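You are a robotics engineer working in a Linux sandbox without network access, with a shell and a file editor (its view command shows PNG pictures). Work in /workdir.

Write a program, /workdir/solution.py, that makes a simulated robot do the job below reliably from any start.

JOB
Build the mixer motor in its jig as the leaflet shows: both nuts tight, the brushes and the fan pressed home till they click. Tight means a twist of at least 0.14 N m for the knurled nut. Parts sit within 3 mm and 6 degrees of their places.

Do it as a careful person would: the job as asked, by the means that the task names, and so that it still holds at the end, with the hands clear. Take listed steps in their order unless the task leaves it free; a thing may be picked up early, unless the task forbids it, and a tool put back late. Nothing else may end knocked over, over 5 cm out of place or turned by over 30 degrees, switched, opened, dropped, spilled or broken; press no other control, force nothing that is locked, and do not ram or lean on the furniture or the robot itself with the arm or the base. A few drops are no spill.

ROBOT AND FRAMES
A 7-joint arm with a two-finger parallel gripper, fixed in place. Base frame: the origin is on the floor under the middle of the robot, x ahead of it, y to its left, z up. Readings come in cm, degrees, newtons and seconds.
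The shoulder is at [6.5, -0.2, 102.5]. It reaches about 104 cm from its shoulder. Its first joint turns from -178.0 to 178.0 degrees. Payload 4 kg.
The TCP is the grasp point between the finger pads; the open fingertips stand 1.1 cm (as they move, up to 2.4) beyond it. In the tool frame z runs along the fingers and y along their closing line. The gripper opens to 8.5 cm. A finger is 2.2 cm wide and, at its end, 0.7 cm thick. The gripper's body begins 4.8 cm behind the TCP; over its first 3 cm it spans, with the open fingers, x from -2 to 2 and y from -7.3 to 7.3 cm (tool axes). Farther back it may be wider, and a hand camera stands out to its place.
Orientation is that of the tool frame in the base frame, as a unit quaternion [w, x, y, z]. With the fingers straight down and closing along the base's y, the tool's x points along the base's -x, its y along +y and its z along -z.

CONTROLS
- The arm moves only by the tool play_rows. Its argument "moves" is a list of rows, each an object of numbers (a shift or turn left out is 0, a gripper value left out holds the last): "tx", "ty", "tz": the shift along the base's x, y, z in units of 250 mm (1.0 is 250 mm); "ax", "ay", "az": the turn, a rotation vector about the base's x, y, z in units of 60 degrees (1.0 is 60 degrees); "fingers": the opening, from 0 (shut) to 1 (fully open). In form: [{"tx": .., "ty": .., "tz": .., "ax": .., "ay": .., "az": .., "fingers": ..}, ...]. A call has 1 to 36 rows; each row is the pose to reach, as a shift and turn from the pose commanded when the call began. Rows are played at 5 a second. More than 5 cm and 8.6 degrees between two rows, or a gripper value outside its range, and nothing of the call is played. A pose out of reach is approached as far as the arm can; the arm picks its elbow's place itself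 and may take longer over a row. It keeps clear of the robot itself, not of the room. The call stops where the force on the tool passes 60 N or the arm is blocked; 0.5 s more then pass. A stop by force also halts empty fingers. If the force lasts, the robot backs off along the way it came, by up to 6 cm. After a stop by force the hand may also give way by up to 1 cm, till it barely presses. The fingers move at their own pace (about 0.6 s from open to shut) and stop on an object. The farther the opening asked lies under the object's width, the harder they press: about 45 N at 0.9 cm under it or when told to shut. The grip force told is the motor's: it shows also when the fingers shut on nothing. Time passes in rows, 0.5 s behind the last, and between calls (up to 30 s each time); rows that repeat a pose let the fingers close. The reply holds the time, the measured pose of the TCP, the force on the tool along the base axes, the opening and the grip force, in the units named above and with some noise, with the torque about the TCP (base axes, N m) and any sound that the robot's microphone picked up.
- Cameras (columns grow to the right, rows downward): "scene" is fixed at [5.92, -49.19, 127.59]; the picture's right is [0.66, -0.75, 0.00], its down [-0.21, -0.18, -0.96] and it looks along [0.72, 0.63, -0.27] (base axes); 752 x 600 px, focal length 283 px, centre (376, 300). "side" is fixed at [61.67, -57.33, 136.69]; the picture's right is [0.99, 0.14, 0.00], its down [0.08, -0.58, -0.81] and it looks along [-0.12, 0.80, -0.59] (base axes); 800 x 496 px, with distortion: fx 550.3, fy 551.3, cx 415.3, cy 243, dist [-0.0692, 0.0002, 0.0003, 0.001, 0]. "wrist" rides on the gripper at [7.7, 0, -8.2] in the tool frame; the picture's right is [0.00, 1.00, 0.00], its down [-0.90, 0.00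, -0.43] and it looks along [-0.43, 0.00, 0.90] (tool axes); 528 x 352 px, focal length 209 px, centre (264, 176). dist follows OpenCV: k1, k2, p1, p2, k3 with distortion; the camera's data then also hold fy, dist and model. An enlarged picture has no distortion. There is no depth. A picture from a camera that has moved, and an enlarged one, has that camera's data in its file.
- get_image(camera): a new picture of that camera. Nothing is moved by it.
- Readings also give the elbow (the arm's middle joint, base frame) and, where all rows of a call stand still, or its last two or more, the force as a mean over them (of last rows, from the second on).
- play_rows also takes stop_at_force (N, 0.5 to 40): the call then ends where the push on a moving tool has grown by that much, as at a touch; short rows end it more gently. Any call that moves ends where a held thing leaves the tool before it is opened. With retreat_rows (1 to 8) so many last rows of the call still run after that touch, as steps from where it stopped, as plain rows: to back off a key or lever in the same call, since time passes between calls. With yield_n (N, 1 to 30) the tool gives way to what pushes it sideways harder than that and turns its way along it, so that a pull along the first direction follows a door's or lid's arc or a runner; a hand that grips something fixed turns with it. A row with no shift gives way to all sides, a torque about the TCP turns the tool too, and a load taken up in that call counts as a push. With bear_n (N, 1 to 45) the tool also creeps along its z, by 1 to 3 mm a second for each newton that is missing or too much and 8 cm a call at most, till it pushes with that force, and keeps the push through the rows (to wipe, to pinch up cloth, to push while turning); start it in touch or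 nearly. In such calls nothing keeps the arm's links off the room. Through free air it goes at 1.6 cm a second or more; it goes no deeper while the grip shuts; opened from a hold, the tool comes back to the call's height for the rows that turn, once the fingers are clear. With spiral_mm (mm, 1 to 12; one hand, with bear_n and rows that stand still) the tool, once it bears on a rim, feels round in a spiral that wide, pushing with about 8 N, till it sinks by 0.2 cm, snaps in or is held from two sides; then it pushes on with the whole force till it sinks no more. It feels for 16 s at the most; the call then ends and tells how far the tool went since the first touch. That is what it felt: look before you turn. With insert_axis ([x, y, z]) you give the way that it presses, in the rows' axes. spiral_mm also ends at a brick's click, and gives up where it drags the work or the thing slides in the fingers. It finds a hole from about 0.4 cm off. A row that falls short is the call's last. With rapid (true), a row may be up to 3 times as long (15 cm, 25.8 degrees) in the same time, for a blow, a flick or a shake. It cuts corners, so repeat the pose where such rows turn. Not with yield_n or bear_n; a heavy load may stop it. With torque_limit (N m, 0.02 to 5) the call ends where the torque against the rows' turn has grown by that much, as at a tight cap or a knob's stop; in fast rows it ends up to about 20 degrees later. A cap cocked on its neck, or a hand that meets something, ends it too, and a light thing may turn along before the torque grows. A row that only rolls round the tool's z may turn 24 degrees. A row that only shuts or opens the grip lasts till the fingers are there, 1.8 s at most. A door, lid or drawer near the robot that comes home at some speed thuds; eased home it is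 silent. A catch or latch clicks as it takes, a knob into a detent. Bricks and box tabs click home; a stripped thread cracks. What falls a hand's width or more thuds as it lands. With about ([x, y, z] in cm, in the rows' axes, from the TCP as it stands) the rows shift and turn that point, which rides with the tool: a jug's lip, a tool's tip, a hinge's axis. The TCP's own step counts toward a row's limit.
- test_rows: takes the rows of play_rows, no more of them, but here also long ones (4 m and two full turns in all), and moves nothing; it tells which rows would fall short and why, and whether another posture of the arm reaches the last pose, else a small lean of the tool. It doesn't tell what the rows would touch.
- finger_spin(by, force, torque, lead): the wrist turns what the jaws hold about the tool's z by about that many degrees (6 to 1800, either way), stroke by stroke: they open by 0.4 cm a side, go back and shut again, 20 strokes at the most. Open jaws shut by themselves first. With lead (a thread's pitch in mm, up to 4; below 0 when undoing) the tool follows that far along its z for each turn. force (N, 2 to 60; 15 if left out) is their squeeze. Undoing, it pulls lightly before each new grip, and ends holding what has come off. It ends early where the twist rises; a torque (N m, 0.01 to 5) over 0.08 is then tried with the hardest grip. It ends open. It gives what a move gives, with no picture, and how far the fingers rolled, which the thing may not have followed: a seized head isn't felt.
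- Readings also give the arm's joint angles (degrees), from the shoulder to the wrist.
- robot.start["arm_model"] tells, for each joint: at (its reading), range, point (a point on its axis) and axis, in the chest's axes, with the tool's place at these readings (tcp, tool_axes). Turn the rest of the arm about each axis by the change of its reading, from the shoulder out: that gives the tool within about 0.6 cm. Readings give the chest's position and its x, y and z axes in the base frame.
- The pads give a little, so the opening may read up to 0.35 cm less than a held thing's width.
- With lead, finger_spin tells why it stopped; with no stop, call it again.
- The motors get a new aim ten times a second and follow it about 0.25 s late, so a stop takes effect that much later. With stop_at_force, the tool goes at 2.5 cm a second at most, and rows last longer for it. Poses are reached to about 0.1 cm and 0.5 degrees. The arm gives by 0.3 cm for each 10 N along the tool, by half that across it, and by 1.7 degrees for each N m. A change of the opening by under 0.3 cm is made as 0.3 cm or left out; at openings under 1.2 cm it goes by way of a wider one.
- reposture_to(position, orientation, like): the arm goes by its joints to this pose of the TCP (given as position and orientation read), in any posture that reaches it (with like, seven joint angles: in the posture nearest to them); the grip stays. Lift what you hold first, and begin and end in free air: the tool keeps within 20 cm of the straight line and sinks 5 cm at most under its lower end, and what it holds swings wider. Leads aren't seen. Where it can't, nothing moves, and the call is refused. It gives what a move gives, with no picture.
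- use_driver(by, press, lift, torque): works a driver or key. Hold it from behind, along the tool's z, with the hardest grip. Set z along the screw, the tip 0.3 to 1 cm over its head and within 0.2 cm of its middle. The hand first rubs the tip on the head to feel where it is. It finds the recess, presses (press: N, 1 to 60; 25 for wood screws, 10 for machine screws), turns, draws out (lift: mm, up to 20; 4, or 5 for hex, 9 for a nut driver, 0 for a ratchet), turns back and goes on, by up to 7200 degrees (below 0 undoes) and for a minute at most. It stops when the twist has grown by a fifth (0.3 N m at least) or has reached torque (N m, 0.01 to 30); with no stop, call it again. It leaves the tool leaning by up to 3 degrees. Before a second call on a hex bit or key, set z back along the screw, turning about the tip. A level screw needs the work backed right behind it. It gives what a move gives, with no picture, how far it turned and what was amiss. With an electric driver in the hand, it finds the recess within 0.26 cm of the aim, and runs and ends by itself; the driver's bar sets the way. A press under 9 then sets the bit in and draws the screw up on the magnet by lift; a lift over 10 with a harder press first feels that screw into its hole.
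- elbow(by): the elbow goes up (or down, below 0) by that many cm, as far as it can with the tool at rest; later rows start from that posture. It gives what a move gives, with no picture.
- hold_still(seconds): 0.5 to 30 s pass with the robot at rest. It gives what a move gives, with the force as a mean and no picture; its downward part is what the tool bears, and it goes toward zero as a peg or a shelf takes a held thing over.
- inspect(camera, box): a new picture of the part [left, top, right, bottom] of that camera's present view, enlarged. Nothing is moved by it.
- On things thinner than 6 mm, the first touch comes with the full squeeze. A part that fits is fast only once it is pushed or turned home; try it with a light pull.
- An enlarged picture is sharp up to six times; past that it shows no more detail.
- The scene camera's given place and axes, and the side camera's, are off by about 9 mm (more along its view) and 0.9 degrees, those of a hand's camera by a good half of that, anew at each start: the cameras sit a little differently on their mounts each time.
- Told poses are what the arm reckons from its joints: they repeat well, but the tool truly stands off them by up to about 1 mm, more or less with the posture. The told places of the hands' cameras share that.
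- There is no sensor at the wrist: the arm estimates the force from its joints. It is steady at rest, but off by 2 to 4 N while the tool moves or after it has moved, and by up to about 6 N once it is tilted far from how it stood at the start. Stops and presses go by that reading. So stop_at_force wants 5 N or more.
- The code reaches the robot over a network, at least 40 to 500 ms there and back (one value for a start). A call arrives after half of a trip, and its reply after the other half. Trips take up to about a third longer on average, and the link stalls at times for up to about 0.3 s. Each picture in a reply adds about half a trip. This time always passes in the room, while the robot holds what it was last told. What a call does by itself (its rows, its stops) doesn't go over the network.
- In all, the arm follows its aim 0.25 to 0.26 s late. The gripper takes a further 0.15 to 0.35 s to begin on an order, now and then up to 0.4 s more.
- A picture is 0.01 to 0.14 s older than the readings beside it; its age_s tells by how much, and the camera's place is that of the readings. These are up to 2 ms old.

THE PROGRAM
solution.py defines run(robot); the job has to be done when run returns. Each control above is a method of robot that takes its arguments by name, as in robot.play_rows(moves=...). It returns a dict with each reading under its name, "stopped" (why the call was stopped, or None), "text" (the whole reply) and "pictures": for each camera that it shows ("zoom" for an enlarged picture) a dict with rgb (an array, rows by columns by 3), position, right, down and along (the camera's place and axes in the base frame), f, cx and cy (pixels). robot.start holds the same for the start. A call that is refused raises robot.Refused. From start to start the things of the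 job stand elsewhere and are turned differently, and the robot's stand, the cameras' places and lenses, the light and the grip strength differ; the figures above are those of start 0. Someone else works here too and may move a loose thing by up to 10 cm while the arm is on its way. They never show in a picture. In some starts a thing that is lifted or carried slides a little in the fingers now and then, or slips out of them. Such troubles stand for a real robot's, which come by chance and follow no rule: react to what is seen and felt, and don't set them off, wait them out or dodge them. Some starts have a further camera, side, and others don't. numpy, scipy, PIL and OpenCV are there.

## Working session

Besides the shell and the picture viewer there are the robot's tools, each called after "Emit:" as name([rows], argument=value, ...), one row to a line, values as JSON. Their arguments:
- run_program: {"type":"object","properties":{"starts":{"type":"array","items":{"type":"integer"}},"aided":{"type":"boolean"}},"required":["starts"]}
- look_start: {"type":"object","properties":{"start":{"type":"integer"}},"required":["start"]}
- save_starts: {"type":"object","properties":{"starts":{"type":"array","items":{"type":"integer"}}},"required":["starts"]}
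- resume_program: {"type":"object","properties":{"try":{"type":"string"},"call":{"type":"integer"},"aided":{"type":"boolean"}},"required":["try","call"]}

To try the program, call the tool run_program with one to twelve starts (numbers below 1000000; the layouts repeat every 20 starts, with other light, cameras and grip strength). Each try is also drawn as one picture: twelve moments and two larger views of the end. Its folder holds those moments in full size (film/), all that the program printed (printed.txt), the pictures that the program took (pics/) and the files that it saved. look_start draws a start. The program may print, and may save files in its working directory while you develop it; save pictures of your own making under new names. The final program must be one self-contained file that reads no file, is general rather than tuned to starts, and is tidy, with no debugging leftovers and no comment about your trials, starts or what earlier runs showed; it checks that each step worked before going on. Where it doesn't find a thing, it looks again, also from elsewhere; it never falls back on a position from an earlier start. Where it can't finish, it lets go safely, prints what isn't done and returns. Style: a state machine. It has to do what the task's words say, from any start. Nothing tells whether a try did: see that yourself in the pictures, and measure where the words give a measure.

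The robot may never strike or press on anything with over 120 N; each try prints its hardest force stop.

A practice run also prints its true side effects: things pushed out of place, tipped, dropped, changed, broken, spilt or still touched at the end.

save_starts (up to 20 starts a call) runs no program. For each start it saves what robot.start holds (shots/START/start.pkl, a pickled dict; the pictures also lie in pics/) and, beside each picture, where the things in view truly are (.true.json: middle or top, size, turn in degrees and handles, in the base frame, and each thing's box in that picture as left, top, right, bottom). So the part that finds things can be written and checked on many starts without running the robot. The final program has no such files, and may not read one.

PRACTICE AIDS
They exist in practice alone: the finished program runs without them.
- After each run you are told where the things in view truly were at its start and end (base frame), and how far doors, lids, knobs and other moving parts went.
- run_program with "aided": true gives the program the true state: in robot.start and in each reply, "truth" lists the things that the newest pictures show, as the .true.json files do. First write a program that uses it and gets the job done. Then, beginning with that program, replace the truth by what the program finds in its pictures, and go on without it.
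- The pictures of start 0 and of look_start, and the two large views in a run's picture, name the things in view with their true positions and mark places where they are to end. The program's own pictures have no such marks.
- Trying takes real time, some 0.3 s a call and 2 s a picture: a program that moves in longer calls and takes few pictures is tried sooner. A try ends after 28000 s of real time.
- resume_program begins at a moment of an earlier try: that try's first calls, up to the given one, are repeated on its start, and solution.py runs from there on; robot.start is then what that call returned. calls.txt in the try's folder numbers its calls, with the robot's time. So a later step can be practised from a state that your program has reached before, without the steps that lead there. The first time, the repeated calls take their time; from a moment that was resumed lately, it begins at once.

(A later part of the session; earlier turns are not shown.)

```bash
cd /workdir && cat src/60_grasp.py src/62_staging.py dev/harness.py; cat mk.sh lg tr
```

```text
# ---------------------------------------------------------------- the steps, and grasps that suit them

# A grip pinches a line that runs along the part's z, from z0 to z1. `yaws` are the headings of the
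# hand camera in the part's frame (None: any); the pads keep above `floor` (None: the grip only serves to shift the part).
Grip = namedtuple("Grip", "at z0 z1 floor width yaws cost")
ROUND = ("bearing", "armature", "sleeve", "nut")
ACROSS = (0, 180)
ALONG = (90, 270)
ASLANT = tuple(a + b for a in ACROSS for b in (-45, -30, -15, 15, 30, 45))
GRIPS = {
    "lower bracket": [Grip(at, 13.6, 16.5, 13.4, 0.58, yaws, cost) for at in STUDS for yaws, cost in ((ALONG, 0), (None, 0.6))],
    "bearing": [Grip((0, 0), 0.25, 0.7, 0.24, 2.2, None, 0)],
    "air baffle": [Grip((0, 0), 0.8, 1.7, 0.8, 6.1, ACROSS, 0), Grip((0, 0), 0.8, 1.7, 0.8, 6.1, ASLANT, 0.8)],
    "field coil": [Grip((0, 0), 3.8, 6.3, 3.5, 5.5, ACROSS, 0), Grip((0, 0), 3.8, 6.3, 3.5, 5.7, ASLANT, 1.5)],
    "armature": [Grip((0, 0), 11.5, 13.5, 10.9, 2.38, None, 0), Grip((0, 0), 6, 9, 3, 3.57, None, 3),
                 Grip((0, 0), 0.2, 1.8, None, 0.78, None, 6), Grip((0, 0), 14.7, 16.2, None, 0.78, None, 6)],
    "sleeve": [Grip((0, 0), 2.2, 4.2, 1.2, 1.2, None, 0)],
    "upper bracket": [Grip((0, 0), 1.2, 3.1, 1.0, 6.4, ACROSS, 0)]
                     + [Grip((0, y), 1.2, 3.1, 0.8, 2.2, ALONG, 3) for y in (2.5, -2.5)],
    "nut": [Grip((0, 0), 0.7, 1.6, 0.8, 1.9, None, 0)],
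    "brush": [Grip((-1.35, 0), 0, 1.4, 0.2, 1.4, (0,), 0), Grip((-0.85, 0), 0, 1.4, None, 1.4, ACROSS, 0),
              Grip((0, 0), 0.3, 1.1, None, 3.4, ALONG, 2)],
    "fan": [Grip((0, 0), 0, 1.2, 0.1, 5.0, None, 0)],
}

# A step brings a part to one of its `homes` in the motor's frame, going along `way` for `lead` cm from
# where it first meets the motor; the last `tight` cm take force. It may be let go `drops` short of home.
# `pitch` is the range of angles between the fingers and the part's axis, with the best in the middle.
# It is aimed from `hover` cm off, by the `guide`: how far round the entry to look, and at which parts.
Step = namedtuple("Step", "title kind homes way lead tight drops pitch hover guide")
BY_STUD, BY_STUDS = (3.4, ("lower bracket",)), (7.0, ("lower bracket",))


def turned(home, step):
    return [home @ spin(Z, angle) for angle in range(0, 360, step)]


STEPS = [
    Step("lower bracket", "lower bracket", turned(shift(), 180), -Z, 0.8, 0, (0,), (-15, 0, 35), 1.2, (10.0, ("jig",))),
    Step("lower bearing", "bearing", turned(shift(z=1.7), 15), -Z, 0.4, 0.4, (0.16,), (30, 35, 50), 1.2, (6.0, ("lower bracket",))),
    Step("air baffle", "air baffle", turned(shift(z=3.6), 180), -Z, 11.7, 0, (2.0, 2.3, 2.6, 3.0), (-10, 0, 20), 2.0, BY_STUDS),
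    Step("field coil", "field coil", turned(shift(z=4.28), 180), -Z, 11.4, 0, (0,), (-10, 0, 20), 2.0, BY_STUDS),
    Step("armature", "armature", turned(shift(z=0.8), 15), -Z, 10.7, 0, (0,), (-10, 0, 60), 1.0, (7.0, None)),
    *[Step("sleeve", "sleeve", turned(shift(x, 0, 10.45), 15), -Z, 6.25, 0, (0, 0.5), (-10, 0, 50), 2.0, BY_STUD) for x, _ in STUDS],
    Step("upper bracket", "upper bracket", turned(shift(z=12.15), 180), -Z, 3.85, 0, (0,), (-10, 0, 20), 2.5, BY_STUDS),
    Step("upper bearing", "bearing", turned(shift(z=15.5), 15), -Z, 3.0, 2.8, (0.16,), (0, 0, 0), 2.5, (3.4, ("armature",))),
    *[Step("nut", "nut", turned(shift(x, 0, 15.22), 15), -Z, 1.45, 0.6, (0.3,), (0, 0, 0), 2.5, BY_STUD) for x, _ in STUDS],
    *[Step("brush", "brush", [shift(0, 3.2 * side, 12.3) @ spin(Z, -90 * side)], -side * Y, 1.7, 0.8, (0.8,), (0, 0, 0), 1.0,
           (5.0, ("upper bracket",))) for side in (1, -1)],
    Step("fan", "fan", turned(shift(z=17.0), 30), -Z, 1.5, 1.2, (0,), (0, 0, 0), 5.0, (3.4, ("armature",))),
]
Grasp = namedtuple("Grasp", "hold grip pitch")      # `hold` is the tool's pose in the part's frame
Placing = namedtuple("Placing", "cost home drop")


def pad_corners(width):
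    tip = tip_reach(width)
    return np.array([(x, 0, z) for x in (-1.1, 1.1) for z in (tip, tip - 3.8)])


def grasps(thing, arm, table, pitches, fitting):
    """Grasps from above that keep off the table, for fitting the thing or for shifting it, each with its cost."""
    up = thing.pose[2, :3]
    outward = thing.pose[:3, :3].T @ (thing.centre - arm.shoulder) * (1, 1, 0)
    level = heading(up if np.hypot(*up[:2]) > 0.15 else outward)
    for grip in [grip for grip in GRIPS[thing.kind] if grip.floor is not None or not fitting]:
        tip, corners = tip_reach(grip.width), pad_corners(grip.width)
        line = np.c_[np.tile(grip.at, (12, 1)), np.linspace(grip.z0, grip.z1, 12)]
        for yaw in grip.yaws or level + np.arange(0, 360, 15):
            for pitch in pitches:
                rotation = turn(Z, yaw) @ turn(Y, -pitch) @ tool_down(0)
                if rotation[:, 2] @ up > -0.45 or abs(rotation[:, 1] @ up) > (0.45 if fitting else 0.72):
                    continue
                for aside in (0,) if pitch == 0 and up[2] > 0.9 else (0, -0.4, 0.4, -0.7, 0.7, -0.88, 0.88):
                    hold = pose(line.mean(0) - rotation @ (aside, 0, tip - 1.4), rotation)
                    lowest = min(hand_lowest(thing.pose @ hold, opening) for opening in (grip.width, open_wide(grip)))
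                    back = (table + 0.17 - lowest) / -(rotation[:, 2] @ up)
                    if fitting and rotation[2, 2] < -0.2:
                        back = max(back, (grip.floor - carry(hold, corners)[:, 2].min()) / -rotation[2, 2])
                    hold = hold @ shift(z=-max(back, 0))
                    local = carry(inv(hold), line)
                    inside = (np.abs(local[:, 0]) < 1.02) & (local[:, 2] < tip - 0.03)
                    if inside.mean() > 0.4:
                        off_centre = abs(local[inside, 0].mean())
                        yield grip.cost + 1.5 * (1 - inside.mean()) + 0.2 * off_centre + 2 * abs(rotation[:, 1] @ up), Grasp(hold, grip, pitch)


def tightness(gap, least=0.15):
    return math.inf if gap < least else 0.25 * max(0.0, 1 / gap - 1)


def open_wide(grip):
    return min(FULL_OPEN, grip.width + 1.2)


def pick_cost(thing, grasp, room):
    opening, tool = open_wide(grasp.grip), thing.pose @ grasp.hold
    if hand_gap(grasp.hold, opening, thing.solid.skin, 0.3) < 0.2:
        return math.inf
    return tightness(min(room.hand_gap(tool @ shift(z=-back), opening, 1.0) for back in (0, 2, 4.5)), 0.1)


def best_placing(arm, room, step, frame, hold, width):
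    """The cheapest way to bring a part, held so, to one of the step's homes."""
    way, best = frame[:3, :3] @ step.way, Placing(math.inf, None, 0)
    homes = [home @ spin(Z, -heading(hold[:, 1])) for home in step.homes] if step.kind in ROUND else step.homes
    costs = [max(strain(arm, pose(-way * back) @ frame @ home @ hold) for back in (0, step.lead + step.hover)) for home in homes]
    for cost, index in sorted(zip(costs, range(len(costs)))):
        for drop in step.drops:
            if cost + 0.5 * (drop - step.drops[0]) < best.cost:
                tool = frame @ homes[index] @ hold
                gap = min(room.hand_gap(pose(-way * back) @ tool, width + 0.8, 1.0)
                          for back in np.linspace(drop + 0.12, max(step.lead, 3), 3))
                best = min(best, Placing(cost + 0.5 * (drop - step.drops[0]) + tightness(gap, 0.08), homes[index], drop), key=lambda p: p.cost)
    return best


def best_grasp(arm, room, thing, candidates, place_cost):
    """The cheapest of these grasps, counting the pick and what follows it."""
    ranked = []
    for cost, grasp in candidates:
        tool = thing.pose @ grasp.hold
        cost += max(strain(arm, tool), strain(arm, shift(z=4) @ tool), strain(arm, tool @ shift(z=-4.5)))
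        if cost < math.inf:
            ranked.append((cost, grasp))
    best_cost, best = math.inf, None
    for cost, grasp in sorted(ranked, key=lambda pair: pair[0]):
        if cost < best_cost:
            cost += pick_cost(thing, grasp, room)
        if cost < best_cost:
            cost += place_cost(grasp)
        if cost < best_cost:
            best_cost, best = cost, grasp
    return best_cost, best


def grasp_for_step(arm, room, thing, step, frame):
    least, best, most = step.pitch
    known = {}

    def place_cost(grasp):
        hold = grasp.hold
        if step.kind in ROUND:
            hold = spin(Z, -heading(hold[:, 1])) @ hold
        key = (np.round(hold, 2) + 0.0).tobytes()
        if key not in known:
            known[key] = best_placing(arm, room, step, frame, hold, grasp.grip.width).cost
        return known[key]

    candidates = grasps(thing, arm, room.bench.support(thing.centre, thing.kind), range(least, most + 1, 5), True)
    return best_grasp(arm, room, thing, [(cost + abs(grasp.pitch - best) / 25, grasp) for cost, grasp in candidates], place_cost)


# ---------------------------------------------------------------- putting a thing down for a better grasp

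class Staging:
    """Ways to put a thing down on bare table. `sequel` tells what it then costs to go on with it."""

    def __init__(self, arm, bench, thing, sequel):
        self.arm, self.bench, self.thing, self.sequel = arm, bench, thing, sequel
        self.room, self.sequels, self.known = Room(bench, thing), {}, {}
        self.taken = cKDTree(np.vstack([other.skin for other in bench.things + bench.mirages if other is not thing])[:, :2])
        self.spots = self.free_spots()

    def free_spots(self):
        """Points with room round them within easy reach, well apart, each with its cost."""
        arm, jig = self.arm, self.bench.all("jig")[0]
        polar = np.array([(bearing, distance) for bearing in np.arange(-40, 100, 2.0) for distance in range(40, 68, 2)])
        angle = np.radians(polar[:, 0])
        points = arm.shoulder[:2] + polar[:, 1:] * np.c_[np.cos(angle), np.sin(angle)]
        clear = self.taken.query(points)[0] - min(self.thing.solid.size, 4.5)
        edge = inset(self.bench.outline, points) - min(self.thing.solid.size, 4.5)
        costs = (3 * ramp(clear, 5.5, 0.8) + 2 * ramp(edge, 10, 2) + ramp(np.abs(polar[:, 1] - 54), 5, 16)
                 + ramp(np.linalg.norm(points - jig.centre[:2], axis=1), 18, 8)
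                 + np.linalg.norm(points - self.thing.centre[:2], axis=1) / 50)
        spots = []
        for i in np.argsort(costs):
            if clear[i] > 0.8 and edge[i] > 2 and len(spots) < 6 and all(math.dist(points[i], p[:2]) > 6 for _, p in spots):
                spots.append((costs[i], np.r_[points[i], self.bench.height]))
        return spots

    def after(self, index, placed):
        lying = abs(placed[2, 2]) < 0.5
        yaw = heading(placed[:, 2]) if lying else 0 if self.thing.kind in (*ROUND, "fan") else heading(placed[:, 0])
        key = (index, round(placed[2, 2]), round(yaw / 30) % 12)
        if key not in self.sequels:
            self.sequels[key] = self.sequel(Thing(self.thing.kind, placed))
        return self.sequels[key]

    def best(self, hold, width):
        """The cheapest resting pose for the thing, held so, and its cost."""
        arm, solid, options = self.arm, self.thing.solid, []
        attitudes = {round(rest[2, 2]) for rest, _ in KINDS[self.thing.kind].rests}
        for quarter in range(0, 360, 90):
            rotation = turn(hold[:3, 1] * (1, 1, 0), quarter)
            if round(rotation[2, 2]) in attitudes and (rotation @ hold[:3, 2])[2] < -0.45:
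                for index, (cost, point) in enumerate(self.spots):
                    first = at_rest(solid, rotation, point)
                    if hand_lowest(first @ hold, width + 0.8) > self.bench.height - 0.1:
                        for yaw in range(0, 360, 30):
                            placed = nudged(first, (0, 0, 0, 0, 0, yaw), solid.middle)
                            options.append((cost + strain(arm, placed @ hold), index, placed))
        best_cost, best = math.inf, None
        for cost, index, placed in sorted(options, key=lambda option: option[0]):
            if cost < best_cost:
                footprint, tool = carry(placed, solid.skin[::5]), placed @ hold
                if self.taken.query(footprint[:, :2])[0].min() < 0.8 or inset(self.bench.outline, footprint).min() < 1.5:
                    continue
                cost += strain(arm, tool @ shift(z=-4.5)) + 2 * tightness(self.room.hand_gap(tool, min(width + 0.8, FULL_OPEN), 1.0), 0.5)
            if cost < best_cost:
                cost += self.after(index, placed)
            if cost < best_cost:
                best_cost, best = cost, placed
        return best_cost, best

    def grasp(self):
        """The cheapest grasp with which to shift the thing, and its cost."""
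        def place_cost(grasp):
            hold = grasp.hold
            if self.thing.kind in ROUND:
                hold = spin(Z, -heading(hold[:, 1])) @ hold
            key = (np.round(hold, 1) + 0.0).tobytes()
                self.known[key] = self.best(hold, grasp.grip.width)[0]

        thing = self.thing
        candidates = grasps(thing, self.arm, self.bench.support(thing.centre, thing.kind), range(-180, 180, 10), False)
        leaning = [(cost + between((thing.pose @ grasp.hold)[:3, 2], -Z) / 50, grasp) for cost, grasp in candidates]
        return best_grasp(self.arm, self.room, thing, leaning, place_cost)


def lies_on(upper, lower):
    """Whether a thing that does not rest flat has some of its body right over the other."""
    if upper.flat or np.linalg.norm(upper.centre - lower.centre) > upper.solid.size + lower.solid.size:
        return False
    above, below = upper.skin, lower.skin
    distance, nearest = cKDTree(below[:, :2]).query(above[:, :2])
    near = distance < 0.3
    return bool(near.any() and above[near, 2].mean() > below[nearest[near], 2].mean())


def crowds(thing, frame):
    """Whether a loose thing lies where the lower bracket is to stand."""
    return bool((np.abs(carry(inv(frame), thing.skin)[:, :2]) < (5.3, 3.2)).all(1).any())


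# ======== development harness
import pickle, sys, types, time, traceback, os
LOG = {'n': 0, 'file': None, 'robot': None, 'truth': {}}
def fmt(v):
    if isinstance(v, (np.ndarray, list, tuple)) and len(v) and not isinstance(v[0], str): return np.array2string(np.asarray(v, float), precision=2, suppress_small=True).replace('\n', '')
    return f'{v:.2f}' if isinstance(v, float) else str(v)
def log(*a):
    with open('log.txt', 'a') as f: print(f"[{LOG['robot'].calls}]", *a, file=f)
def note(what, thing=None, placed=None, share=None, views=(), show=None, **kw):
    s = what
    if thing is not None:
        s += f' {thing.kind} share {share:.2f} at {fmt(carry(placed, thing.solid.middle))} moved {fmt(carry(placed, thing.solid.middle) - thing.centre)} rot {fmt(rotvec(placed @ inv(thing.pose)))}'
        show = (views, [(thing.solid, placed)])
        if what in ('verified', 'located') and 'truth' in LOG['robot'].start:
            LOG['robot'].hold_still(seconds=0.5)
            T = [t for t in LOG['truth'].values() if NAMES.get(t['name']) == thing.kind]
            if T: t = min(T, key=lambda t: math.dist(t['centre'], carry(placed, thing.solid.middle))); s += f" TRUE {t['centre']} tilt {t['tilt']}"
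    elif share is not None: kw['share'] = share
    if show:
        ims = []
        for v in show[0]:
            im = np.ascontiguousarray(v.rgb.copy())
            for solid, at in show[1]:
                job = LOG['job']
                others = job.bench.screens(at[:3, 3], thing) if job.bench else []
                others = [(a, b) for a, b in others if not (a.prisms is solid.prisms and apart(b, at) < 1)]
                e = v.visible(solid, at, others)
                for u, w in v.project(carry(at, e[:, :3])): cv2.circle(im, (int(u * 16), int(w * 16)), 12, (0, 255, 0), -1, cv2.LINE_AA, 4)
            ims.append(im)
        name = f"n{LOG['robot'].calls:04d}_{what.replace(' ', '')}.jpg"
        cv2.imwrite(name, np.hstack(ims)[..., ::-1], [cv2.IMWRITE_JPEG_QUALITY, 85])
    if what == 'push' and LOG.get('watch'):
        LOG['truth'].clear(); LOG['robot'].hold_still(seconds=0.5); kw['T'] = str([true(k) for k in LOG['watch']])
    if what in ('census', 'free fit'): return
    log(s, ' '.join(f'{k}={fmt(v)}' for k, v in kw.items()))
class Counting:
    def __init__(self, robot, calls=0): self._r, self.calls, self.start, self.Refused = robot, calls, robot.start, robot.Refused
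    def __getattr__(self, name):
        f = getattr(self._r, name)
        def call(**kw):
            r = f(**kw); self.calls += 1
            if r.get('stopped') and 'stop_at_force' not in kw: log('STOP', name, r['stopped'])
            if 'heard' in r['text']: log('HEARD', heard(r['text']))
            if 'joint angles' in r and (abs(r['joint angles'][4]) > 110 or abs(r['joint angles'][2]) > 95): log('JOINTS', r['joint angles'])
            if r.get('stopped') and 'stop_at_force' in kw and 'changed by as much' not in r['stopped']: log('STOP', r['stopped'])
            for t in r.get('truth', []) or []:
                old = [k for k in LOG['truth'] if k[0] == t['name']]; job = LOG.get('job')
                if job and job.bench and old and min(math.dist(k[1], t['centre']) for k in old) > 0.6 and not (job.held and job.held.kind == NAMES.get(t['name'])) and math.dist(t['centre'][:2], job.jig.centre[:2]) > 6:
                    log('MOVED', t['name'], t['centre'], t['tilt'], 'from', min((k[1] for k in old), key=lambda c: math.dist(c, t['centre'])), 'tcp', r.get('position'))
                for k in [k for k in LOG['truth'] if k[0] == t['name'] and math.dist(k[1], t['centre']) < 1]: del LOG['truth'][k]
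                LOG['truth'][t['name'], tuple(t['centre'])] = t
            return r
        return call
def heard(text): return [l for l in text.split('\n') if any(k in l for k in ('sound', 'click', 'thud', 'heard'))]
def stock(job, new):
    T = truth_census(job)
    def err(a): return min([np.linalg.norm(a.centre - t.centre) for t in T if t.kind == a.kind] or [99])
    log('stock', ' '.join(f'{a.kind[:4]}{err(a):.1f}' for a in new), 'missing', job.missing())
def surveyed(job): job.arm.read(job.arm.robot.hold_still(seconds=0.5))
NAMES = {"lower bracket": "lower bracket", "sealed bearing": "bearing", "mixer armature": "armature", "air baffle": "air baffle", "field coil": "field coil", "upper bracket": "upper bracket", "spacer sleeve": "sleeve", "knurled nut": "nut", "carbon brush": "brush", "cooling fan": "fan", "drilled block": "block", "parts board": "board", "leaflet": "leaflet"}
def from_truth(t):
    kind = NAMES.get(t['name'])
    if not kind: return None
    R = turn(Z, t['yaw']); c = np.array(t['centre'], float)
    if kind == 'leaflet': return Thing(kind, pose(np.r_[c[:2], 72] - R @ Y * 9.65, R @ turn(X, 62.5)))
    if kind == 'brush': R = turn(Z, t['yaw'] + 90)
    elif t['tilt'] > 5: R = R @ turn(X, t['tilt'])
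    return Thing(kind, pose(c - R @ SOLIDS[kind].middle, R))
def truth_census(job): return [x for x in map(from_truth, LOG['truth'].values()) if x]
if 'census' not in globals(): census = truth_census
class P(pickle.Pickler):
    def persistent_id(self, o):
        if isinstance(o, Counting): return 'robot'
        if isinstance(o, type) and o.__name__ in globals() and globals()[o.__name__] is o and o.__module__ == Thing.__module__: return 'class ' + o.__name__
        if isinstance(o, Solid) : return 'solid ' + [k for k, v in SOLIDS.items() if v.prisms is o.prisms][0]
class U(pickle.Unpickler):
    def persistent_load(self, i):
        return LOG['robot'] if i == 'robot' else globals()[i[6:]] if i.startswith('class') else SOLIDS[i[6:]]
View.__getstate__ = lambda self: {**self.__dict__, 'blurred': {}, 'fields': {}}
def run(robot):
    LOG['robot'] = r = Counting(robot)
    if RESUME:
        job, state, r.calls = U(open(RESUME, 'rb')).load()
        state = FROM_STATE or state
    else: job, state = Job(r), 'survey'
    LOG['job'] = job; t0 = time.time()
    try:
        if 'hook' in globals(): state = hook(job, state)
        while state:
            log('==', state, STEPS[min(len(job.done), 13)].title, f't={time.time() - t0:.0f}')
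            with open(f's{r.calls:04d}_{len(job.done)}_{state}.pkl', 'wb') as f: P(f).dump((job, state, r.calls))
            if STOP and (len(job.done), state) == STOP: break
            state = job.advance(state) if hasattr(job, 'advance') else getattr(job, state)()
    except Exception:
        log(traceback.format_exc()[-900:])
    print('done', len(job.done), state)
def side(job, point, name, half=3.0, cam='side'):
    p = pickle.load(open(f'/workdir/shots/{START}/start.pkl', 'rb'))['pictures'][cam]
    q = carry(inv(camera_pose(p)), point); u, v = q[:2] / q[2] * p['f'] + (p['cx'], p['cy']); h = max(half * p['f'] / q[2], 40)
    z = LOG['robot'].inspect(camera=cam, box=[int(u - 1.6 * h), int(v - h), int(u + 1.6 * h), int(v + h)])['pictures']['zoom']
    cv2.imwrite(name + '.jpg', z['rgb'][..., ::-1])
def true(kind): return [(t['centre'], t['tilt']) for t in LOG['truth'].values() if NAMES.get(t['name']) == kind]
START = 0
#!/bin/bash
# mk.sh [resume.pkl] [stop tuple] [from state] [hook file]
cd /workdir
{ cat src/*.py; echo "RESUME = '${1:+/workdir/runs/$1}'; STOP = ${2:-None}; FROM_STATE = '$3'"; cat dev/harness.py; [ -n "$4" ] && cat $4; } > solution.py
python -m py_compile solution.py
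#!/bin/bash
# lg run start from to [grep -v pattern] [width]
d=/workdir/runs/$1_start$2
awk -v a=${3:-0} -v b=${4:-99999} '{ if (match($0,/^\[[0-9]+\]/)) n=substr($0,2,RLENGTH-2)+0; if (n>=a && n<=b) print }' $d/log.txt | grep -v "changed by as much" | grep -v "${5:-^$}" | grep -v '^\[[0-9]*\] == \(pick\|bring\|insert\|release\|verify\|plan\)' | sed 's/  */ /g; s/\[ /[/g; s/ \]/]/g' | cut -c1-${6:-170}
#!/bin/bash
# tr run : troubles of all starts
for d in /workdir/runs/$1_start*; do echo "--- ${d##*start}: $(tail -1 $d/printed.txt | cut -c1-150)"; grep -h "TROUBLE\|MOVED\|LOST\|STOP\|JOINTS\|thud\|Error\|SLID" $d/log.txt | grep -v "changed by as much" | cut -c1-${3:-130} | awk '!/JOINTS/ || n++<1' | head -${2:-8}; done
```

```bash
cd /workdir && cat src/48_colour.py src/50_survey.py src/55_census.py
```

```text
# ---------------------------------------------------------------- colours, measured against the table's blue

def ramp(x, start, end):
    return np.clip((x - start) / (end - start), 0, 1)


def table_colour(pictures):
    """The mean colour of the bluest things in sight."""
    pixels = np.vstack([rgb[::4, ::4, :3].reshape(-1, 3) for rgb in pictures]).astype(np.float32) + 2
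    pixels = pixels[pixels.sum(1) > np.percentile(pixels.sum(1), 25)]
    blueness = pixels[:, 2] / pixels[:, 0]
    return np.median(pixels[blueness > np.percentile(blueness, 85) * 0.9], axis=0)


HUES = {
    "table": lambda light, warm, green: ramp(warm, 0.32, 0.18) * ramp(light, -1.2, -0.8),
    "pale": lambda light, warm, green: ramp(warm, 0.2, 0.36) * ramp(warm, 0.85, 0.7) * ramp(light, -0.7, -0.3),
    "dark": lambda light, warm, green: ramp(light - np.clip(warm, 0, 0.4), -0.7, -1.1) * ramp(warm, 1.1, 0.8),
    "wood": lambda light, warm, green: ramp(warm, 0.7, 0.85) * ramp(warm, 1.4, 1.2) * ramp(green, 0, 0.03) * ramp(light, -0.8, -0.5),
    "brown": lambda light, warm, green: ramp(warm, 0.7, 0.85) * ramp(green, 0.04, 0.01) * ramp(green, -0.17, -0.11),
    "red": lambda light, warm, green: ramp(warm, 0.7, 1.0) * ramp(green, -0.1, -0.2),
    "copper": lambda light, warm, green: ramp(warm, 1.1, 1.3) * ramp(green, -0.17, -0.08),
}


def hue_map(view, *hues):
    """How far each pixel has one of these hues, from 0 to 1."""
    r, g, b = np.moveaxis(np.log((cv2.GaussianBlur(view.rgb, (0, 0), 0.7).astype(np.float32) + 2) / view.eye.table), -1, 0)
    light, warm = (r + g + b) / 3, r - b
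    table = np.abs(warm) < 0.15
    if table.mean() > 0.05:
        light = light - np.percentile(light[table], 60)
    return np.minimum(sum(HUES[hue](light, warm, g - (r + b) / 2) for hue in hues), 1).astype(np.float32)


def silhouette(view, solid, placed, grow=0.0):
    """The pixels that a solid covers, with a rim of `grow` cm."""
    local = carry(inv(view.camera) @ placed, solid.skin)
    local = local[local[:, 2] > 3]
    pixels = np.round(view.pixels(local)).astype(int)
    mask = np.zeros(view.rgb.shape[:2], np.uint8)
    inside = view.holds(pixels, -1)
    if not inside.any():
        return mask > 0
    mask[pixels[inside, 1], pixels[inside, 0]] = 1
    scale = view.f / local[inside, 2].min()
    bridge = 1.7 * solid.step * scale + 1
    mask = cv2.distanceTransform(1 - mask, cv2.DIST_L2, 3) <= bridge + grow * scale
    return binary_fill_holes(cv2.distanceTransform(mask.astype(np.uint8), cv2.DIST_L2, 3) > bridge)


# ---------------------------------------------------------------- survey and calibration

def on_plane(view, pixels, height):
    camera = view.camera
    rays = np.c_[(pixels - view.centre) / view.f, np.ones(len(pixels))] @ camera[:3, :3].T
    return camera[:3, 3] + rays * (height - camera[2, 3]) / np.minimum(rays[:, 2:], -1e-3)


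def table_height(views):
    """The height at which the views agree best on the marks of the blue table top."""
    marks = []
    for view in views:
        grey = np.log(view.smooth(1.5).sum(-1) + 10)
        table = cv2.blur(hue_map(view, "table"), (21, 21)) > 0.8
        marks.append(np.where(table, np.clip(grey - cv2.GaussianBlur(grey, (0, 0), 6), -0.1, 0.1), 0).astype(np.float32))
    pixels = np.stack(np.meshgrid(np.arange(4, views[0].size[0], 6), np.arange(4, views[0].size[1], 6)), -1).reshape(-1, 2)
    heights = views[0].camera[2, 3] - np.arange(22, 65, 0.4)
    scores = np.zeros(len(heights))
    for i, view in enumerate(views):
        own = marks[i][pixels[:, 1], pixels[:, 0]]
        spots = pixels[own != 0]
        for other, mark in zip(views[i + 1:i + 4], marks[i + 1:i + 4]):
            if len(spots) > 50 and apart(other.tool, view.tool) > 5:
                grid = np.stack([other.project(on_plane(view, spots, z)) for z in heights]).astype(np.float32)
                scores += cv2.remap(mark, grid[..., 0], grid[..., 1], cv2.INTER_LINEAR) @ own[own != 0]
    return float(heights[scores.argmax()])


def find_jig(views, table):
    """The best match to the jig among the patches of bare wood."""
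    best = (None, 0.0)
    for view in views:
        wood = cv2.blur(hue_map(view, "wood"), (3, 3)) > 0.5
        for patch in cv2.findContours(wood.astype(np.uint8), cv2.RETR_EXTERNAL, cv2.CHAIN_APPROX_SIMPLE)[0]:
            outline = on_plane(view, patch[:, 0].astype(float), table + 1.5)[:, :2].astype(np.float32)
            (x, y), (length, width), angle = cv2.minAreaRect(outline)
            if length < width:
                length, width, angle = width, length, angle + 90
            if abs(length - 15.5) < 3 and abs(width - 10.5) < 3:
                found = search(SOLIDS["jig"], pose((x, y, table), turn(Z, angle)), [view], 1.8, 0.3, (-3, 0, 3), 1.8)
                best = max(best, found, key=lambda pair: pair[1])
    return best[0]


def calibrate(eye, views, jig):
    """Set the camera's mount so that all views agree on the jig. Returns the jig's pose and the misfit."""
    solid = SOLIDS["jig"]
    marks = np.array([(a * 6.5, b * 4, 1.8) for a in (1, -1) for b in (1, -1)] + [(*at, 1.8) for at in FEET])
    seen = []
    for view in views:
        placed, _ = search(solid, jig, [view], 2.4, 0.3, (-2.5, 0, 2.5), 2.1)
        placed, share = refine(solid, placed, [view], (1, 1, 1, 1.5, 1.5, 2), 0.5)
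        if share > 0.4:
            seen.append((view, view.project(carry(placed, marks))))
    if len(seen) < 5:
        return jig, math.inf
    sigma = np.array([0.6, 0.6, 0.9, 0.6, 0.6, 0.6, 3, 3, 3, 5])

    def unpack(x):
        return eye.told @ twist(x[:6]), nudged(jig, np.r_[x[6:9], 0, 0, x[9]])

    def misfits(x):
        mount, placed = unpack(x)
        local = [carry(inv(view.tool @ mount) @ placed, marks) for view, _ in seen]
        return np.concatenate([((view.pixels(p) - pixels) * p[:, 2:] / view.f).ravel() for (view, pixels), p in zip(seen, local)])

    x = least_squares(lambda x: np.r_[misfits(x) / 0.08, x / sigma], np.zeros(10), loss="soft_l1").x
    eye.mount, placed = unpack(x)
    eye.doubt = 0.25
    return placed, float(np.median(np.abs(misfits(x))))


# ---------------------------------------------------------------- finding the things on the bench

# How many there are of a kind, its hues, and the attitudes in which it rests, each with the
# turn about the vertical after which it looks the same (0: any turn).
Kind = namedtuple("Kind", "count hues rests")
UPRIGHT, LYING, INVERTED = np.eye(3), turn(Y, 90), turn(Y, 180)
KINDS = {
    "board": Kind(1, ("wood",), [(UPRIGHT, 360)]),
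    "block": Kind(1, ("brown",), [(UPRIGHT, 90)]),
    "armature": Kind(1, ("dark", "copper", "pale", "wood"), [(LYING, 360)]),
    "field coil": Kind(1, ("dark", "copper", "pale"), [(UPRIGHT, 180)]),
    "lower bracket": Kind(1, ("pale",), [(UPRIGHT, 180)]),
    "upper bracket": Kind(1, ("pale",), [(UPRIGHT, 180)]),
    "air baffle": Kind(1, ("pale",), [(UPRIGHT, 180)]),
    "fan": Kind(1, ("pale",), [(UPRIGHT, 30)]),
    "brush": Kind(2, ("red",), [(UPRIGHT, 360)]),
    "bearing": Kind(2, ("pale", "dark"), [(UPRIGHT, 0)]),
    "nut": Kind(2, ("pale",), [(UPRIGHT, 0), (INVERTED, 0), (LYING, 360)]),
    "sleeve": Kind(2, ("dark",), [(UPRIGHT, 0), (LYING, 180)]),
}
ROLLERS = ("armature", "sleeve", "nut")


def at_rest(solid, rotation, point):
    """The pose in which a solid, turned so, has its middle over the point and its foot at the point's height."""
    lowest = (solid.skin @ rotation[2]).min() - solid.cell / 2
    return pose(np.r_[point[:2] - rotation[:2] @ solid.middle, point[2] - lowest], rotation)


def likely_turns(kind, placed):
    """The pose, and those that a thing of this kind is easily mistaken in."""
    pivot, step = {"brush": ((-0.85, 0, 0), 30), "armature": ((0, 0, 7.3), 180), "board": ((0, 0, 0), 180), "fan": ((0, 0, 0), 10)}.get(kind, ((0, 0, 0), 360))
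    return [nudged(placed, (0, 0, 0, 0, 0, yaw), pivot) for yaw in range(0, 30 if kind == "fan" else 360, step)]


class Chart:
    """What some views show of the bench, laid out on a grid."""

    def __init__(self, bench, views, centre, reach, cell=0.4):
        self.bench, self.views, self.cell = bench, views, cell
        across = np.arange(-reach, reach + cell / 2, cell)
        self.points = np.stack(np.meshgrid(centre[0] + across, centre[1] + across, [bench.height], indexing="ij"), -1)[:, :, 0]
        self.open = [np.ones(view.rgb.shape[:2], np.float32) for view in views]

    def blank(self, thing):
        """Count the pixels of a known thing as telling nothing about others."""
        for view, pixels in zip(self.views, self.open):
            pixels[silhouette(view, thing.solid, thing.pose, 0.15)] = 0

    def keep_to(self, outline):
        """Count the pixels beyond the table's edge as telling nothing."""
        for view, pixels in zip(self.views, self.open):
            grid = np.stack(np.meshgrid(np.arange(2, view.size[0], 4), np.arange(2, view.size[1], 4)), -1)
            inside = inset(outline, on_plane(view, grid.reshape(-1, 2), self.bench.height)).reshape(grid.shape[:2]) > 0.4
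            pixels *= cv2.resize(inside.astype(np.float32), tuple(view.size), interpolation=cv2.INTER_NEAREST)

    def gather(self, maps, points):
        """The mean of the views' maps at these points, and how many views show each."""
        total, count = np.zeros(points.shape[:2], np.float32), np.zeros(points.shape[:2], np.float32)
        for view, values, pixels in zip(self.views, maps, self.open):
            frame = inv(view.camera).astype(np.float32)
            grid = view.pixels(points.astype(np.float32) @ frame[:3, :3].T + frame[:3, 3]).astype(np.float32)
            total += cv2.remap(values * pixels, grid, None, cv2.INTER_LINEAR)
            count += cv2.remap(pixels, grid, None, cv2.INTER_LINEAR)
        return total / np.maximum(count, 0.3), count

    def hue(self, *hues):
        return self.gather([hue_map(view, *hues) for view in self.views], self.points)

    def stencil(self, kind, rotation):
        """The top of a thing and a rim round it, in cells: for each, its height (or -1)."""
        solid = SOLIDS[kind]
        skin = solid.skin[solid.skin[:, 0] < 0] if kind == "brush" else solid.skin
        points = carry(at_rest(solid, rotation, np.zeros(3)), skin)
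        half = int(np.abs(points[:, :2]).max() / self.cell) + 5
        cells = np.round(points[:, :2] / self.cell).astype(int) + half
        top = np.full((2 * half + 1,) * 2, -1, np.float32)
        np.maximum.at(top, tuple(cells.T), points[:, 2])
        top[top > 8] = -1
        top = cv2.morphologyEx(top, cv2.MORPH_CLOSE, np.ones((3, 3) if solid.step > 0.2 else (1, 1)))
        away, nearest = distance_transform_edt(top < 0, return_indices=True)
        return top, np.where((away > 1.1) & (away < 3.1), top[tuple(nearest)], -1)

    def proposals(self, kind, most):
        """Poses at which the kind's hues fill its outline and stop at its rim, the likeliest first."""
        solid, maps = SOLIDS[kind], [hue_map(view, *KINDS[kind].hues) for view in self.views]
        floor = self.points.copy()
        if solid.size < 4:
            floor[..., 2] = self.bench.support(self.points, kind)
        layers, found, allowed = {}, [], inset(self.bench.outline, self.points) > 0
        for rest, period in KINDS[kind].rests:
            best, turns = np.full(allowed.shape, -1.0), np.zeros(allowed.shape)
            for yaw in np.arange(0, period or 1, np.clip(50 / solid.size, 4, 30)):
                means = []
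                for heights in self.stencil(kind, turn(Z, yaw) @ rest):
                    levels, total, weight = np.round(heights / 0.8), 0, 0
                    for level in np.unique(levels[heights >= 0]):
                        if level not in layers:
                            value, count = self.gather(maps, floor + 0.8 * level * Z)
                            layers[level] = np.dstack([value, np.ones_like(value)]) * np.minimum(count / 1.5, 1)[..., None]
                        kernel = ((levels == level) & (heights >= 0)).astype(np.float32) / (heights >= 0).sum()
                        sums = cv2.filter2D(layers[level], -1, kernel, borderType=cv2.BORDER_CONSTANT)
                        total, weight = total + sums[..., 0], weight + sums[..., 1]
                    means.append(total / np.maximum(weight, 0.6))
                score = np.where(allowed, means[0] - 0.7 * means[1], -1)
                turns[score > best] = yaw
                best = np.maximum(best, score)
            peaks = np.argwhere((best > 0.12) & (best == maximum_filter(best, 2 * int(solid.size / 2 / self.cell) + 3)))
            found += [(best[i, j], at_rest(solid, turn(Z, turns[i, j]) @ rest, floor[i, j]), period) for i, j in peaks]
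        return sorted(found, key=lambda f: -f[0])[:most]

    def confirm(self, kind, guess, period, *ignored):
        """Fit a proposal to the edges in the views that show it best. Returns the pose and how well it fits."""
        solid = SOLIDS[kind]
        middle = carry(guess, solid.middle)
        points = carry(guess, solid.skin[::max(1, len(solid.skin) // 60)])
        views = sorted(self.views, key=lambda view: between(view.camera[:3, 3] - middle, Z) / 90 - view.holds(view.project(points)).mean())[:4]
        screens = self.bench.screens(middle, *ignored)
        grain, step = max(0.2, solid.size / 45), np.clip(25 / solid.size, 2, 10)
        tried = [search(solid, start, views, 5 * grain, grain, (-step, 0, step) if period else (0,), 2 * grain, screens)
                 for start in likely_turns(kind, guess)]
        placed, score = max(tried, key=lambda pair: pair[1])
        shown, whole = (sum(len(view.visible(solid, placed, others)) for view in views) for others in (screens, ()))
        sunk = self.bench.support(carry(placed, solid.middle), kind) - carry(placed, solid.skin)[:, 2].min()
        return placed, score * min(1.0, 1.5 * shown / max(whole, 1)) * (0.75 if sunk > 0.8 else 1)


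def inset(outline, points):
    """How far points lie inside a convex outline."""
    sides = np.roll(outline, -1, 0) - outline
    normals = sides[:, ::-1] * (-1, 1) / np.linalg.norm(sides, axis=1, keepdims=True)
    normals *= np.sign(((outline.mean(0) - outline) * normals).sum(1))[:, None]
    depth = np.full(points.shape[:-1], np.inf)
    for corner, normal in zip(outline, normals):
        depth = np.minimum(depth, (points[..., :2] - corner) @ normal)
    return depth


def table_outline(chart):
    blue, count = chart.hue("table")
    cells = cv2.morphologyEx(((blue > 0.8) & (count > 0.9)).astype(np.uint8), cv2.MORPH_OPEN, np.ones((7, 7)))
    return cv2.convexHull(chart.points[cells > 0][:, :2].astype(np.float32))[:, 0]


def find_leaflet(chart, viewer):
    """The leaflet stands on its long edge and faces the viewer: table before its foot, paper behind."""
    (blue, count), (paper, _) = chart.hue("table"), chart.hue("pale")
    seen = np.minimum(count, 1)
    ahead = chart.points - viewer
    cells = np.arange(-round(26 / chart.cell), round(26 / chart.cell) + 1) * chart.cell
    offsets = np.stack(np.meshgrid(cells, cells, [0.0], indexing="ij"), -1)[:, :, 0]
    best = (0.0, None)
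    for yaw in range(0, 360, 3):
        x, y, _ = np.moveaxis(offsets @ turn(Z, yaw), -1, 0)
        sheet = (np.abs(x) < 21) & (y > 0) & (y < 3)
        around = (np.abs(x) < 25) & (np.abs(y) < 3) & ~sheet
        score = sum(cv2.filter2D(hue * seen, -1, (zone / zone.sum()).astype(np.float32), borderType=cv2.BORDER_CONSTANT)
                    for hue, zone in ((paper - blue, sheet), (blue - paper, around)))
        score[ahead @ turn(Z, yaw)[:, 1] < 0.5 * np.hypot(ahead[..., 0], ahead[..., 1])] = 0
        if score.max() > best[0]:
            best = (score.max(), pose(chart.points.reshape(-1, 3)[score.argmax()], turn(Z, yaw) @ turn(X, 62.5)))
    note("leaflet", score=best[0])
    return [Thing("leaflet", best[1])] if best[0] > 0.7 else []


def overlaps(thing, other):
    """Whether two things would have to fill the same space."""
    small, big = sorted((thing, other), key=lambda one: one.solid.size)
    if np.linalg.norm(thing.centre - other.centre) < 0.6 * small.solid.size + 0.3:
        return True
    return big.solid.covers(carry(inv(big.pose), small.skin)).mean() > 0.35


def census(chart, wanted):
    """Find the wanted kinds (a list, with repeats) and put them on the bench. Returns the new things."""
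    bench, wanted, new = chart.bench, list(wanted), []
    chart.keep_to(bench.outline)
    for thing in bench.things:
        if thing.kind not in ("jig", "board"):
            chart.blank(thing)
    small = [kind for kind in KINDS if KINDS[kind].count == 2]
    for kinds in [[kind] for kind in KINDS if kind not in small] + [small]:
        found = []
        for kind in set(kinds) & set(wanted):
            for hue, guess, period in chart.proposals(kind, 30 if kind in small else 4):
                placed, edge = chart.confirm(kind, guess, period)
                found.append((edge + 0.3 * hue, Thing(kind, placed)))
        found.sort(key=lambda pair: -pair[0])
        note("census", kinds=kinds, found=found)
        for score, thing in found:
            if score > 0.36 and thing.kind in wanted and not any(overlaps(thing, other) for other in bench.things + bench.mirages):
                wanted.remove(thing.kind)
                new.append(thing)
                bench.things.append(thing)
                if thing.kind != "board":
                    chart.blank(thing)
    return new


def still_there(chart, thing):
    placed, score = chart.confirm(thing.kind, thing.pose, 0, thing)
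    return score > 0.22 and np.linalg.norm(carry(placed, thing.solid.middle) - thing.centre) < 1.0


def settled(bench, kind, placed):
    """The nearest pose in which the thing rests flat on its support, and by how many cm it differs."""
    solid, options = SOLIDS[kind], []
    middle = carry(placed, solid.middle)
    for rest, _ in KINDS[kind].rests:
        up = placed[:3, :3] @ rest[2]
        if kind in ROLLERS and abs(rest[2, 2]) < 0.5:
            up = unit(Z - placed[2, 2] * placed[:3, 2] + 1e-9)
        flat = at_rest(solid, swing(up, Z) @ placed[:3, :3], np.r_[middle[:2], bench.support(middle, kind)])
        options.append((flat, np.linalg.norm(carry(flat, solid.skin) - carry(placed, solid.skin), axis=1).max()))
    return min(options, key=lambda pair: pair[1])


def fit_closely(bench, thing, views):
    """Fit a loose thing to close views. Returns its pose, the share of its contour found, and whether it rests flat."""
    solid, screens = thing.solid, bench.screens(thing.centre, thing)
    rough = max(0.14, solid.size / 40)

    def best_of(guesses, keep):
        tried = sorted((search(solid, guess, views, 6 * rough, rough, (0,), 5 * rough, screens) for guess in guesses), key=lambda pair: -pair[1])
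        fits = [refine(solid, guess, views, (0.4, 0.4, 0.4, 6, 6, 5), 0.3, screens) for guess, _ in tried[:keep]]
        return max(fits, key=lambda pair: pair[1])

    guesses = likely_turns(thing.kind, thing.pose)
    if thing.kind in ("nut", "sleeve"):
        guesses += [nudged(thing.pose, np.r_[0, 0, 0, rotvec(turn(Z, yaw) @ rest @ inv(thing.pose)[:3, :3])], solid.middle)
                    for rest, period in KINDS[thing.kind].rests for yaw in range(0, period or 1, 30)]
    placed, share = best_of(guesses, 2)
    flat, off = settled(bench, thing.kind, placed)
    if off > 0.3 or share < 0.4:
        leans = [nudged(placed, np.r_[0, 0, 0, turn(Z, yaw) @ X * angle], solid.middle)
                 for angle in np.array([0.5, 1]) * min(24, 110 / solid.size) for yaw in range(0, 360, 45)]
        placed, share = max((placed, share), best_of(leans, 3), key=lambda pair: pair[1])
        flat, off = settled(bench, thing.kind, placed)
    note("free fit", share=share, off=off)
    if off < 0.45:
        flat, flat_share = refine(solid, flat, views, (0.3, 0.3, 0.003, 0.02, 0.02, 3), 0.2, screens)
        if off < 0.3 or flat_share > share - 0.06:
            return flat, flat_share, True
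    return placed, share, False
```

```bash
cd /workdir && ./lg 042 42 230 420 "push\|JOINTS\|anchor" 190 | head -70; ./tr 042 8 150
```

```text
[245] == take_stock field coil t=396
[245] stock fiel0.4 missing []
[245] == choose field coil t=400
[250] located field coil share 0.41 at [13.04 59.1 75.57] moved [0.12 0. 0.2] rot [-0. -0. 0.84] TRUE [13.2, 59.1, 75.6] tilt 0 flat=True
[250] grasp kind=field coil staging=False pitch=0 hold=[0. 0. 5.7] polar=[83.22 59.51 77.67 -0. 0. 67.83]
[252] pre-grasp field coil share 0.46 at [13.01 59.12 75.56] moved [-0.03 0.03 -0.01] rot [0.1 0.19 -0.42] 
[257] closed width=5.52 want=5.50 force=[-0.1 0.8 -0.2] err=[0.02 -0.03 0.02]
[258] in hand field coil share 0.46 at [12.96 59.16 75.59] moved [-0.05 0.04 0.03] rot [0.07 0.46 -0.28] x=[-0.01 0.07 -0.01 0.16 0.45 -0.43]
[260] in hand field coil share 0.64 at [13.03 59.1 79.42] moved [0.07 -0.06 3.83] rot [-0.15 -0.34 -0.08] x=[0.08 -0.04 -0.12 -0.09 -0.31 -0.08]
[260] placing cost=0.06 drop=0 polar=[61. 52.38 83.1 -0.25 -0.26 75.66]
[262] in hand field coil share 0.56 at [31.41 45.83 94.26] moved [18.37 -13.27 14.84] rot [-0. -0.05 -13.43] x=[0. 0. -0. -0.01 0.24 0.06]
[269] aimed errs=[0.09 0.07 0.06 0.07 0.09 0.04]
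[272] held up short=0.57 force=[-1.1 0.8 -7.6] tries=0
[276] held up short=0.43 force=[1.4 0.1 -4.3] tries=1
[280] held up short=0.42 force=[1.1 0.2 -3.9] tries=2
[285] inserted short=-0.11 force=[2.8 -0.7 3.6] off=[0.03 0.01 -0.11] sound=[]
[293] verified field coil share 0.59 at [31.41 45.87 80.71] moved [-0.05 0.03 -0.14] rot [-0.16 0.13 0.13] TRUE [31.6, 45.9, 80.9] tilt 0 local=[-0.05 -0.03 4.14] tilt=0.16
[293] == choose armature t=520
[298] located armature share 0.36 at [30.29 62.54 73.78] moved [-0.01 -0. 0.25] rot [-15.85 9.54 -0.91] TRUE [30.6, 62.4, 73.8] tilt 90 flat=True
[298] grasp kind=armature staging=False pitch=60 hold=[-1.31 0.87 13.41] polar=[72.64 67.65 75.3 -32.72 -5.77 71.81]
[300] pre-grasp armature share 0.48 at [30.45 62.59 73.77] moved [0.16 0.06 -0.01] rot [0.05 0.09 -0.13] 
[305] closed width=2.37 want=2.38 force=[-0.3 -1. 0.8] err=[0.02 0.02 -0.03]
[306] in hand armature share 0.53 at [30.45 62.62 73.74] moved [-0. 0.03 -0.03] rot [-0.08 0.23 0.02] x=[0.02 0.05 -0.01 0.1 0.07 0.]
[308] in hand armature share 0.23 at [30.46 62.7 77.75] moved [0.01 0.07 4.02] rot [0.3 0.56 0.16] x=[0. -0. 0.04 0.01 0.44 0.]
[308] placing cost=0.16 drop=0 polar=[61.87 51.15 87.18 -30.33 -51.28 -30.72]
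[311] in hand armature share 0.14 at [31.31 45.74 94.08] moved [0.85 -16.96 16.32] rot [97.46 13.16 -79.8] x=[-0.02 0.01 -0.26 -0.04 -0.97 0.]
[318] aimed errs=[0.13 0.08 0.05 0.09 0.14 0.07]
[321] held up short=5.69 force=[2.3 1.1 0.8] tries=0
[325] held up short=5.66 force=[1.7 2.3 1.3] tries=1
[329] held up short=5.57 force=[1. 1.8 2.1] tries=2
[333] held up short=5.54 force=[1.3 1.6 1.8] tries=3
[344] held up short=1.40 force=[1.5 1.8 1.1] tries=4
[348] held up short=1.42 force=[1.8 1.6 2.8] tries=1
[352] held up short=1.36 force=[1.4 2.7 1.8] tries=2
[356] held up short=1.43 force=[2.5 1. 0.] tries=3
[360] held up short=1.32 force=[2.5 3.4 0.6] tries=4
[364] held up short=1.36 force=[2.8 2.5 3.5] tries=5
[370] held up short=0.31 force=[1.1 2.7 0.5] tries=6
[374] held up short=0.41 force=[2.2 1.1 3.1] tries=1
[378] held up short=0.42 force=[0.1 2.3 2.3] tries=2
[382] held up short=0.41 force=[2.9 2.4 2.9] tries=3
[386] held up short=0.38 force=[0.8 0.5 1.7] tries=4
[391] inserted short=-0.21 force=[0.7 0.9 13.6] off=[-0.14 0.04 -0.2] sound=[]
[392] MOVED upper bracket [53.1, 58.9, 73.8] 1 from (48.3, 54.6, 73.7) tcp [30.14, 44.95, 87.21]
[393] MOVED mixer armature [52.3, 42.5, 73.8] 90 from (47.6, 51.8, 74.1) tcp [30.26, 44.84, 90.59]
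[393] MOVED knurled nut [38.9, 49.0, 73.0] 90 from (39.6, 50.1, 73.0) tcp [30.26, 44.84, 90.59]
[393] MOVED carbon brush [51.7, 39.4, 72.7] 90 from (51.3, 40.3, 72.7) tcp [30.26, 44.84, 90.59]
[399] verified armature share 0.22 at [31.49 45.88 82.63] moved [0.04 0.03 0.01] rot [1.17 0.04 -0.] TRUE [34.3, 47.2, 86.4] tilt 102 local=[-0.13 0.18 0.81] tilt=1.20
[399] == choose sleeve t=841
[405] located sleeve share 0.68 at [25.97 40.55 72.53] moved [-0.15 -0.14 0.21] rot [-1.54 -1.58 3.29] TRUE [26.1, 40.5, 72.6] tilt 90 flat=True
[405] grasp kind=sleeve staging=True pitch=-100 hold=[-2.25 -0.09 2.8] polar=[63.55 45.87 74.79 -2.77 -9.61 163.91]
[408] pre-grasp sleeve share 0.86 at [25.98 40.59 72.53] moved [0.02 0.04 -0.] rot [-0. 0. -0.] 
[410] closed width=1.20 want=1.20 force=[-0.1 0.1 -0.3] err=[0. -0.01 0.03]
[411] in hand sleeve share 0.76 at [25.95 40.59 72.55] moved [-0.03 -0. 0.02] rot [-0.02 0.02 0.03] x=[-0.03 0.01 -0. -0. 0.06 0.]
[412] == set_down sleeve t=865
[413] in hand sleeve share 0.90 at [25.96 40.6 76.54] moved [0.01 0.01 3.99] rot [-0.78 0.76 0.] x=[-0. -0. -0.04 -0.01 1.13 0.]
[413] set down cost=12.87 at=[63.86 16.07 72.53] polar=[16.18 57.35 74.84 2.72 10.63 -14.35]
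[416] in hand sleeve share 0.85 at [61.77 15.95 75.51] moved [35.81 -24.65 -1.03] rot [1.61 0.8 134.87] x=[0. 0.02 0.01 -0.05 -0. -0.]
--- 30: done 4 recover
[401] TROUBLE in insert: stuck 
    raise RuntimeError("recover with a thing in the hand")
RuntimeError: recover with a thing in the hand
--- 31: done 14 None
[160] MOVED air baffle [7.5, 76.8, 72.8] 0 from (4.5, 70.6, 72.8) tcp [4.41, 70.48, 79.21]
[161] TROUBLE in pick: the air baffle is no longer there 
[167] TROUBLE in choose: the air baffle is not where it was seen 
[522] STOP finger_spin the twist at the wrist rose to the torque asked for
[554] STOP finger_spin the twist at the wrist rose to the torque asked for
--- 32: done 14 None
[114] TROUBLE in pick: the fingers missed the bearing 
[177] MOVED air baffle [17.6, 79.3, 72.8] 0 from (13.8, 71.1, 72.8) tcp [13.44, 70.73, 79.15]
[178] TROUBLE in pick: the air baffle is no longer there 
[184] TROUBLE in choose: the air baffle is not where it was seen 
[554] STOP finger_spin the twist at the wrist rose to the torque asked for
[587] STOP finger_spin the twist at the wrist rose to the torque asked for
--- 33: done 3 recover
[141] STOP play_rows stopped in row 2: the force on the tool passed its limit at 60 N (the readings are from after the stop); the commanded pose is no
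[299] TROUBLE in insert: stuck 
    raise RuntimeError("recover with a thing in the hand")
RuntimeError: recover with a thing in the hand
--- 34: done 7 recover
[271] JOINTS [73.9, 34.5, -8.9, 129.9, 131.1, 41.3, -159.9]
[435] TROUBLE in insert: stuck 
    raise RuntimeError("recover with a thing in the hand")
RuntimeError: recover with a thing in the hand
--- 35: done 2 None
[155] JOINTS [28.5, 36.1, -43.7, 94.1, -152.3, -61.0, 86.1]
[164] TROUBLE in choose: the arm fell short 
[167] TROUBLE in choose: the arm fell short 
[170] TROUBLE in choose: the arm fell short 
[173] TROUBLE in choose: the arm fell short 
[176] TROUBLE in choose: the arm fell short 
[179] TROUBLE in choose: the arm fell short 
[182] TROUBLE in choose: the arm fell short 
--- 41: done 14 None
[432] STOP finger_spin the twist at the wrist rose to the torque asked for
[467] STOP finger_spin the twist at the wrist rose to the torque asked for
--- 42: done 5 None
[187] MOVED field coil [13.2, 59.1, 75.6] 0 from (19.9, 60.4, 75.6) tcp [19.74, 60.46, 82.14]
[188] TROUBLE in pick: the field coil is no longer there 
[194] TROUBLE in choose: the field coil is not where it was seen 
[320] JOINTS [63.6, 36.8, -32.8, 131.1, 112.6, 70.5, -154.8]
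[392] MOVED upper bracket [53.1, 58.9, 73.8] 1 from (48.3, 54.6, 73.7) tcp [30.14, 44.95, 87.21]
[393] MOVED mixer armature [52.3, 42.5, 73.8] 90 from (47.6, 51.8, 74.1) tcp [30.26, 44.84, 90.59]
[393] MOVED knurled nut [38.9, 49.0, 73.0] 90 from (39.6, 50.1, 73.0) tcp [30.26, 44.84, 90.59]
[393] MOVED carbon brush [51.7, 39.4, 72.7] 90 from (51.3, 40.3, 72.7) tcp [30.26, 44.84, 90.59]
```

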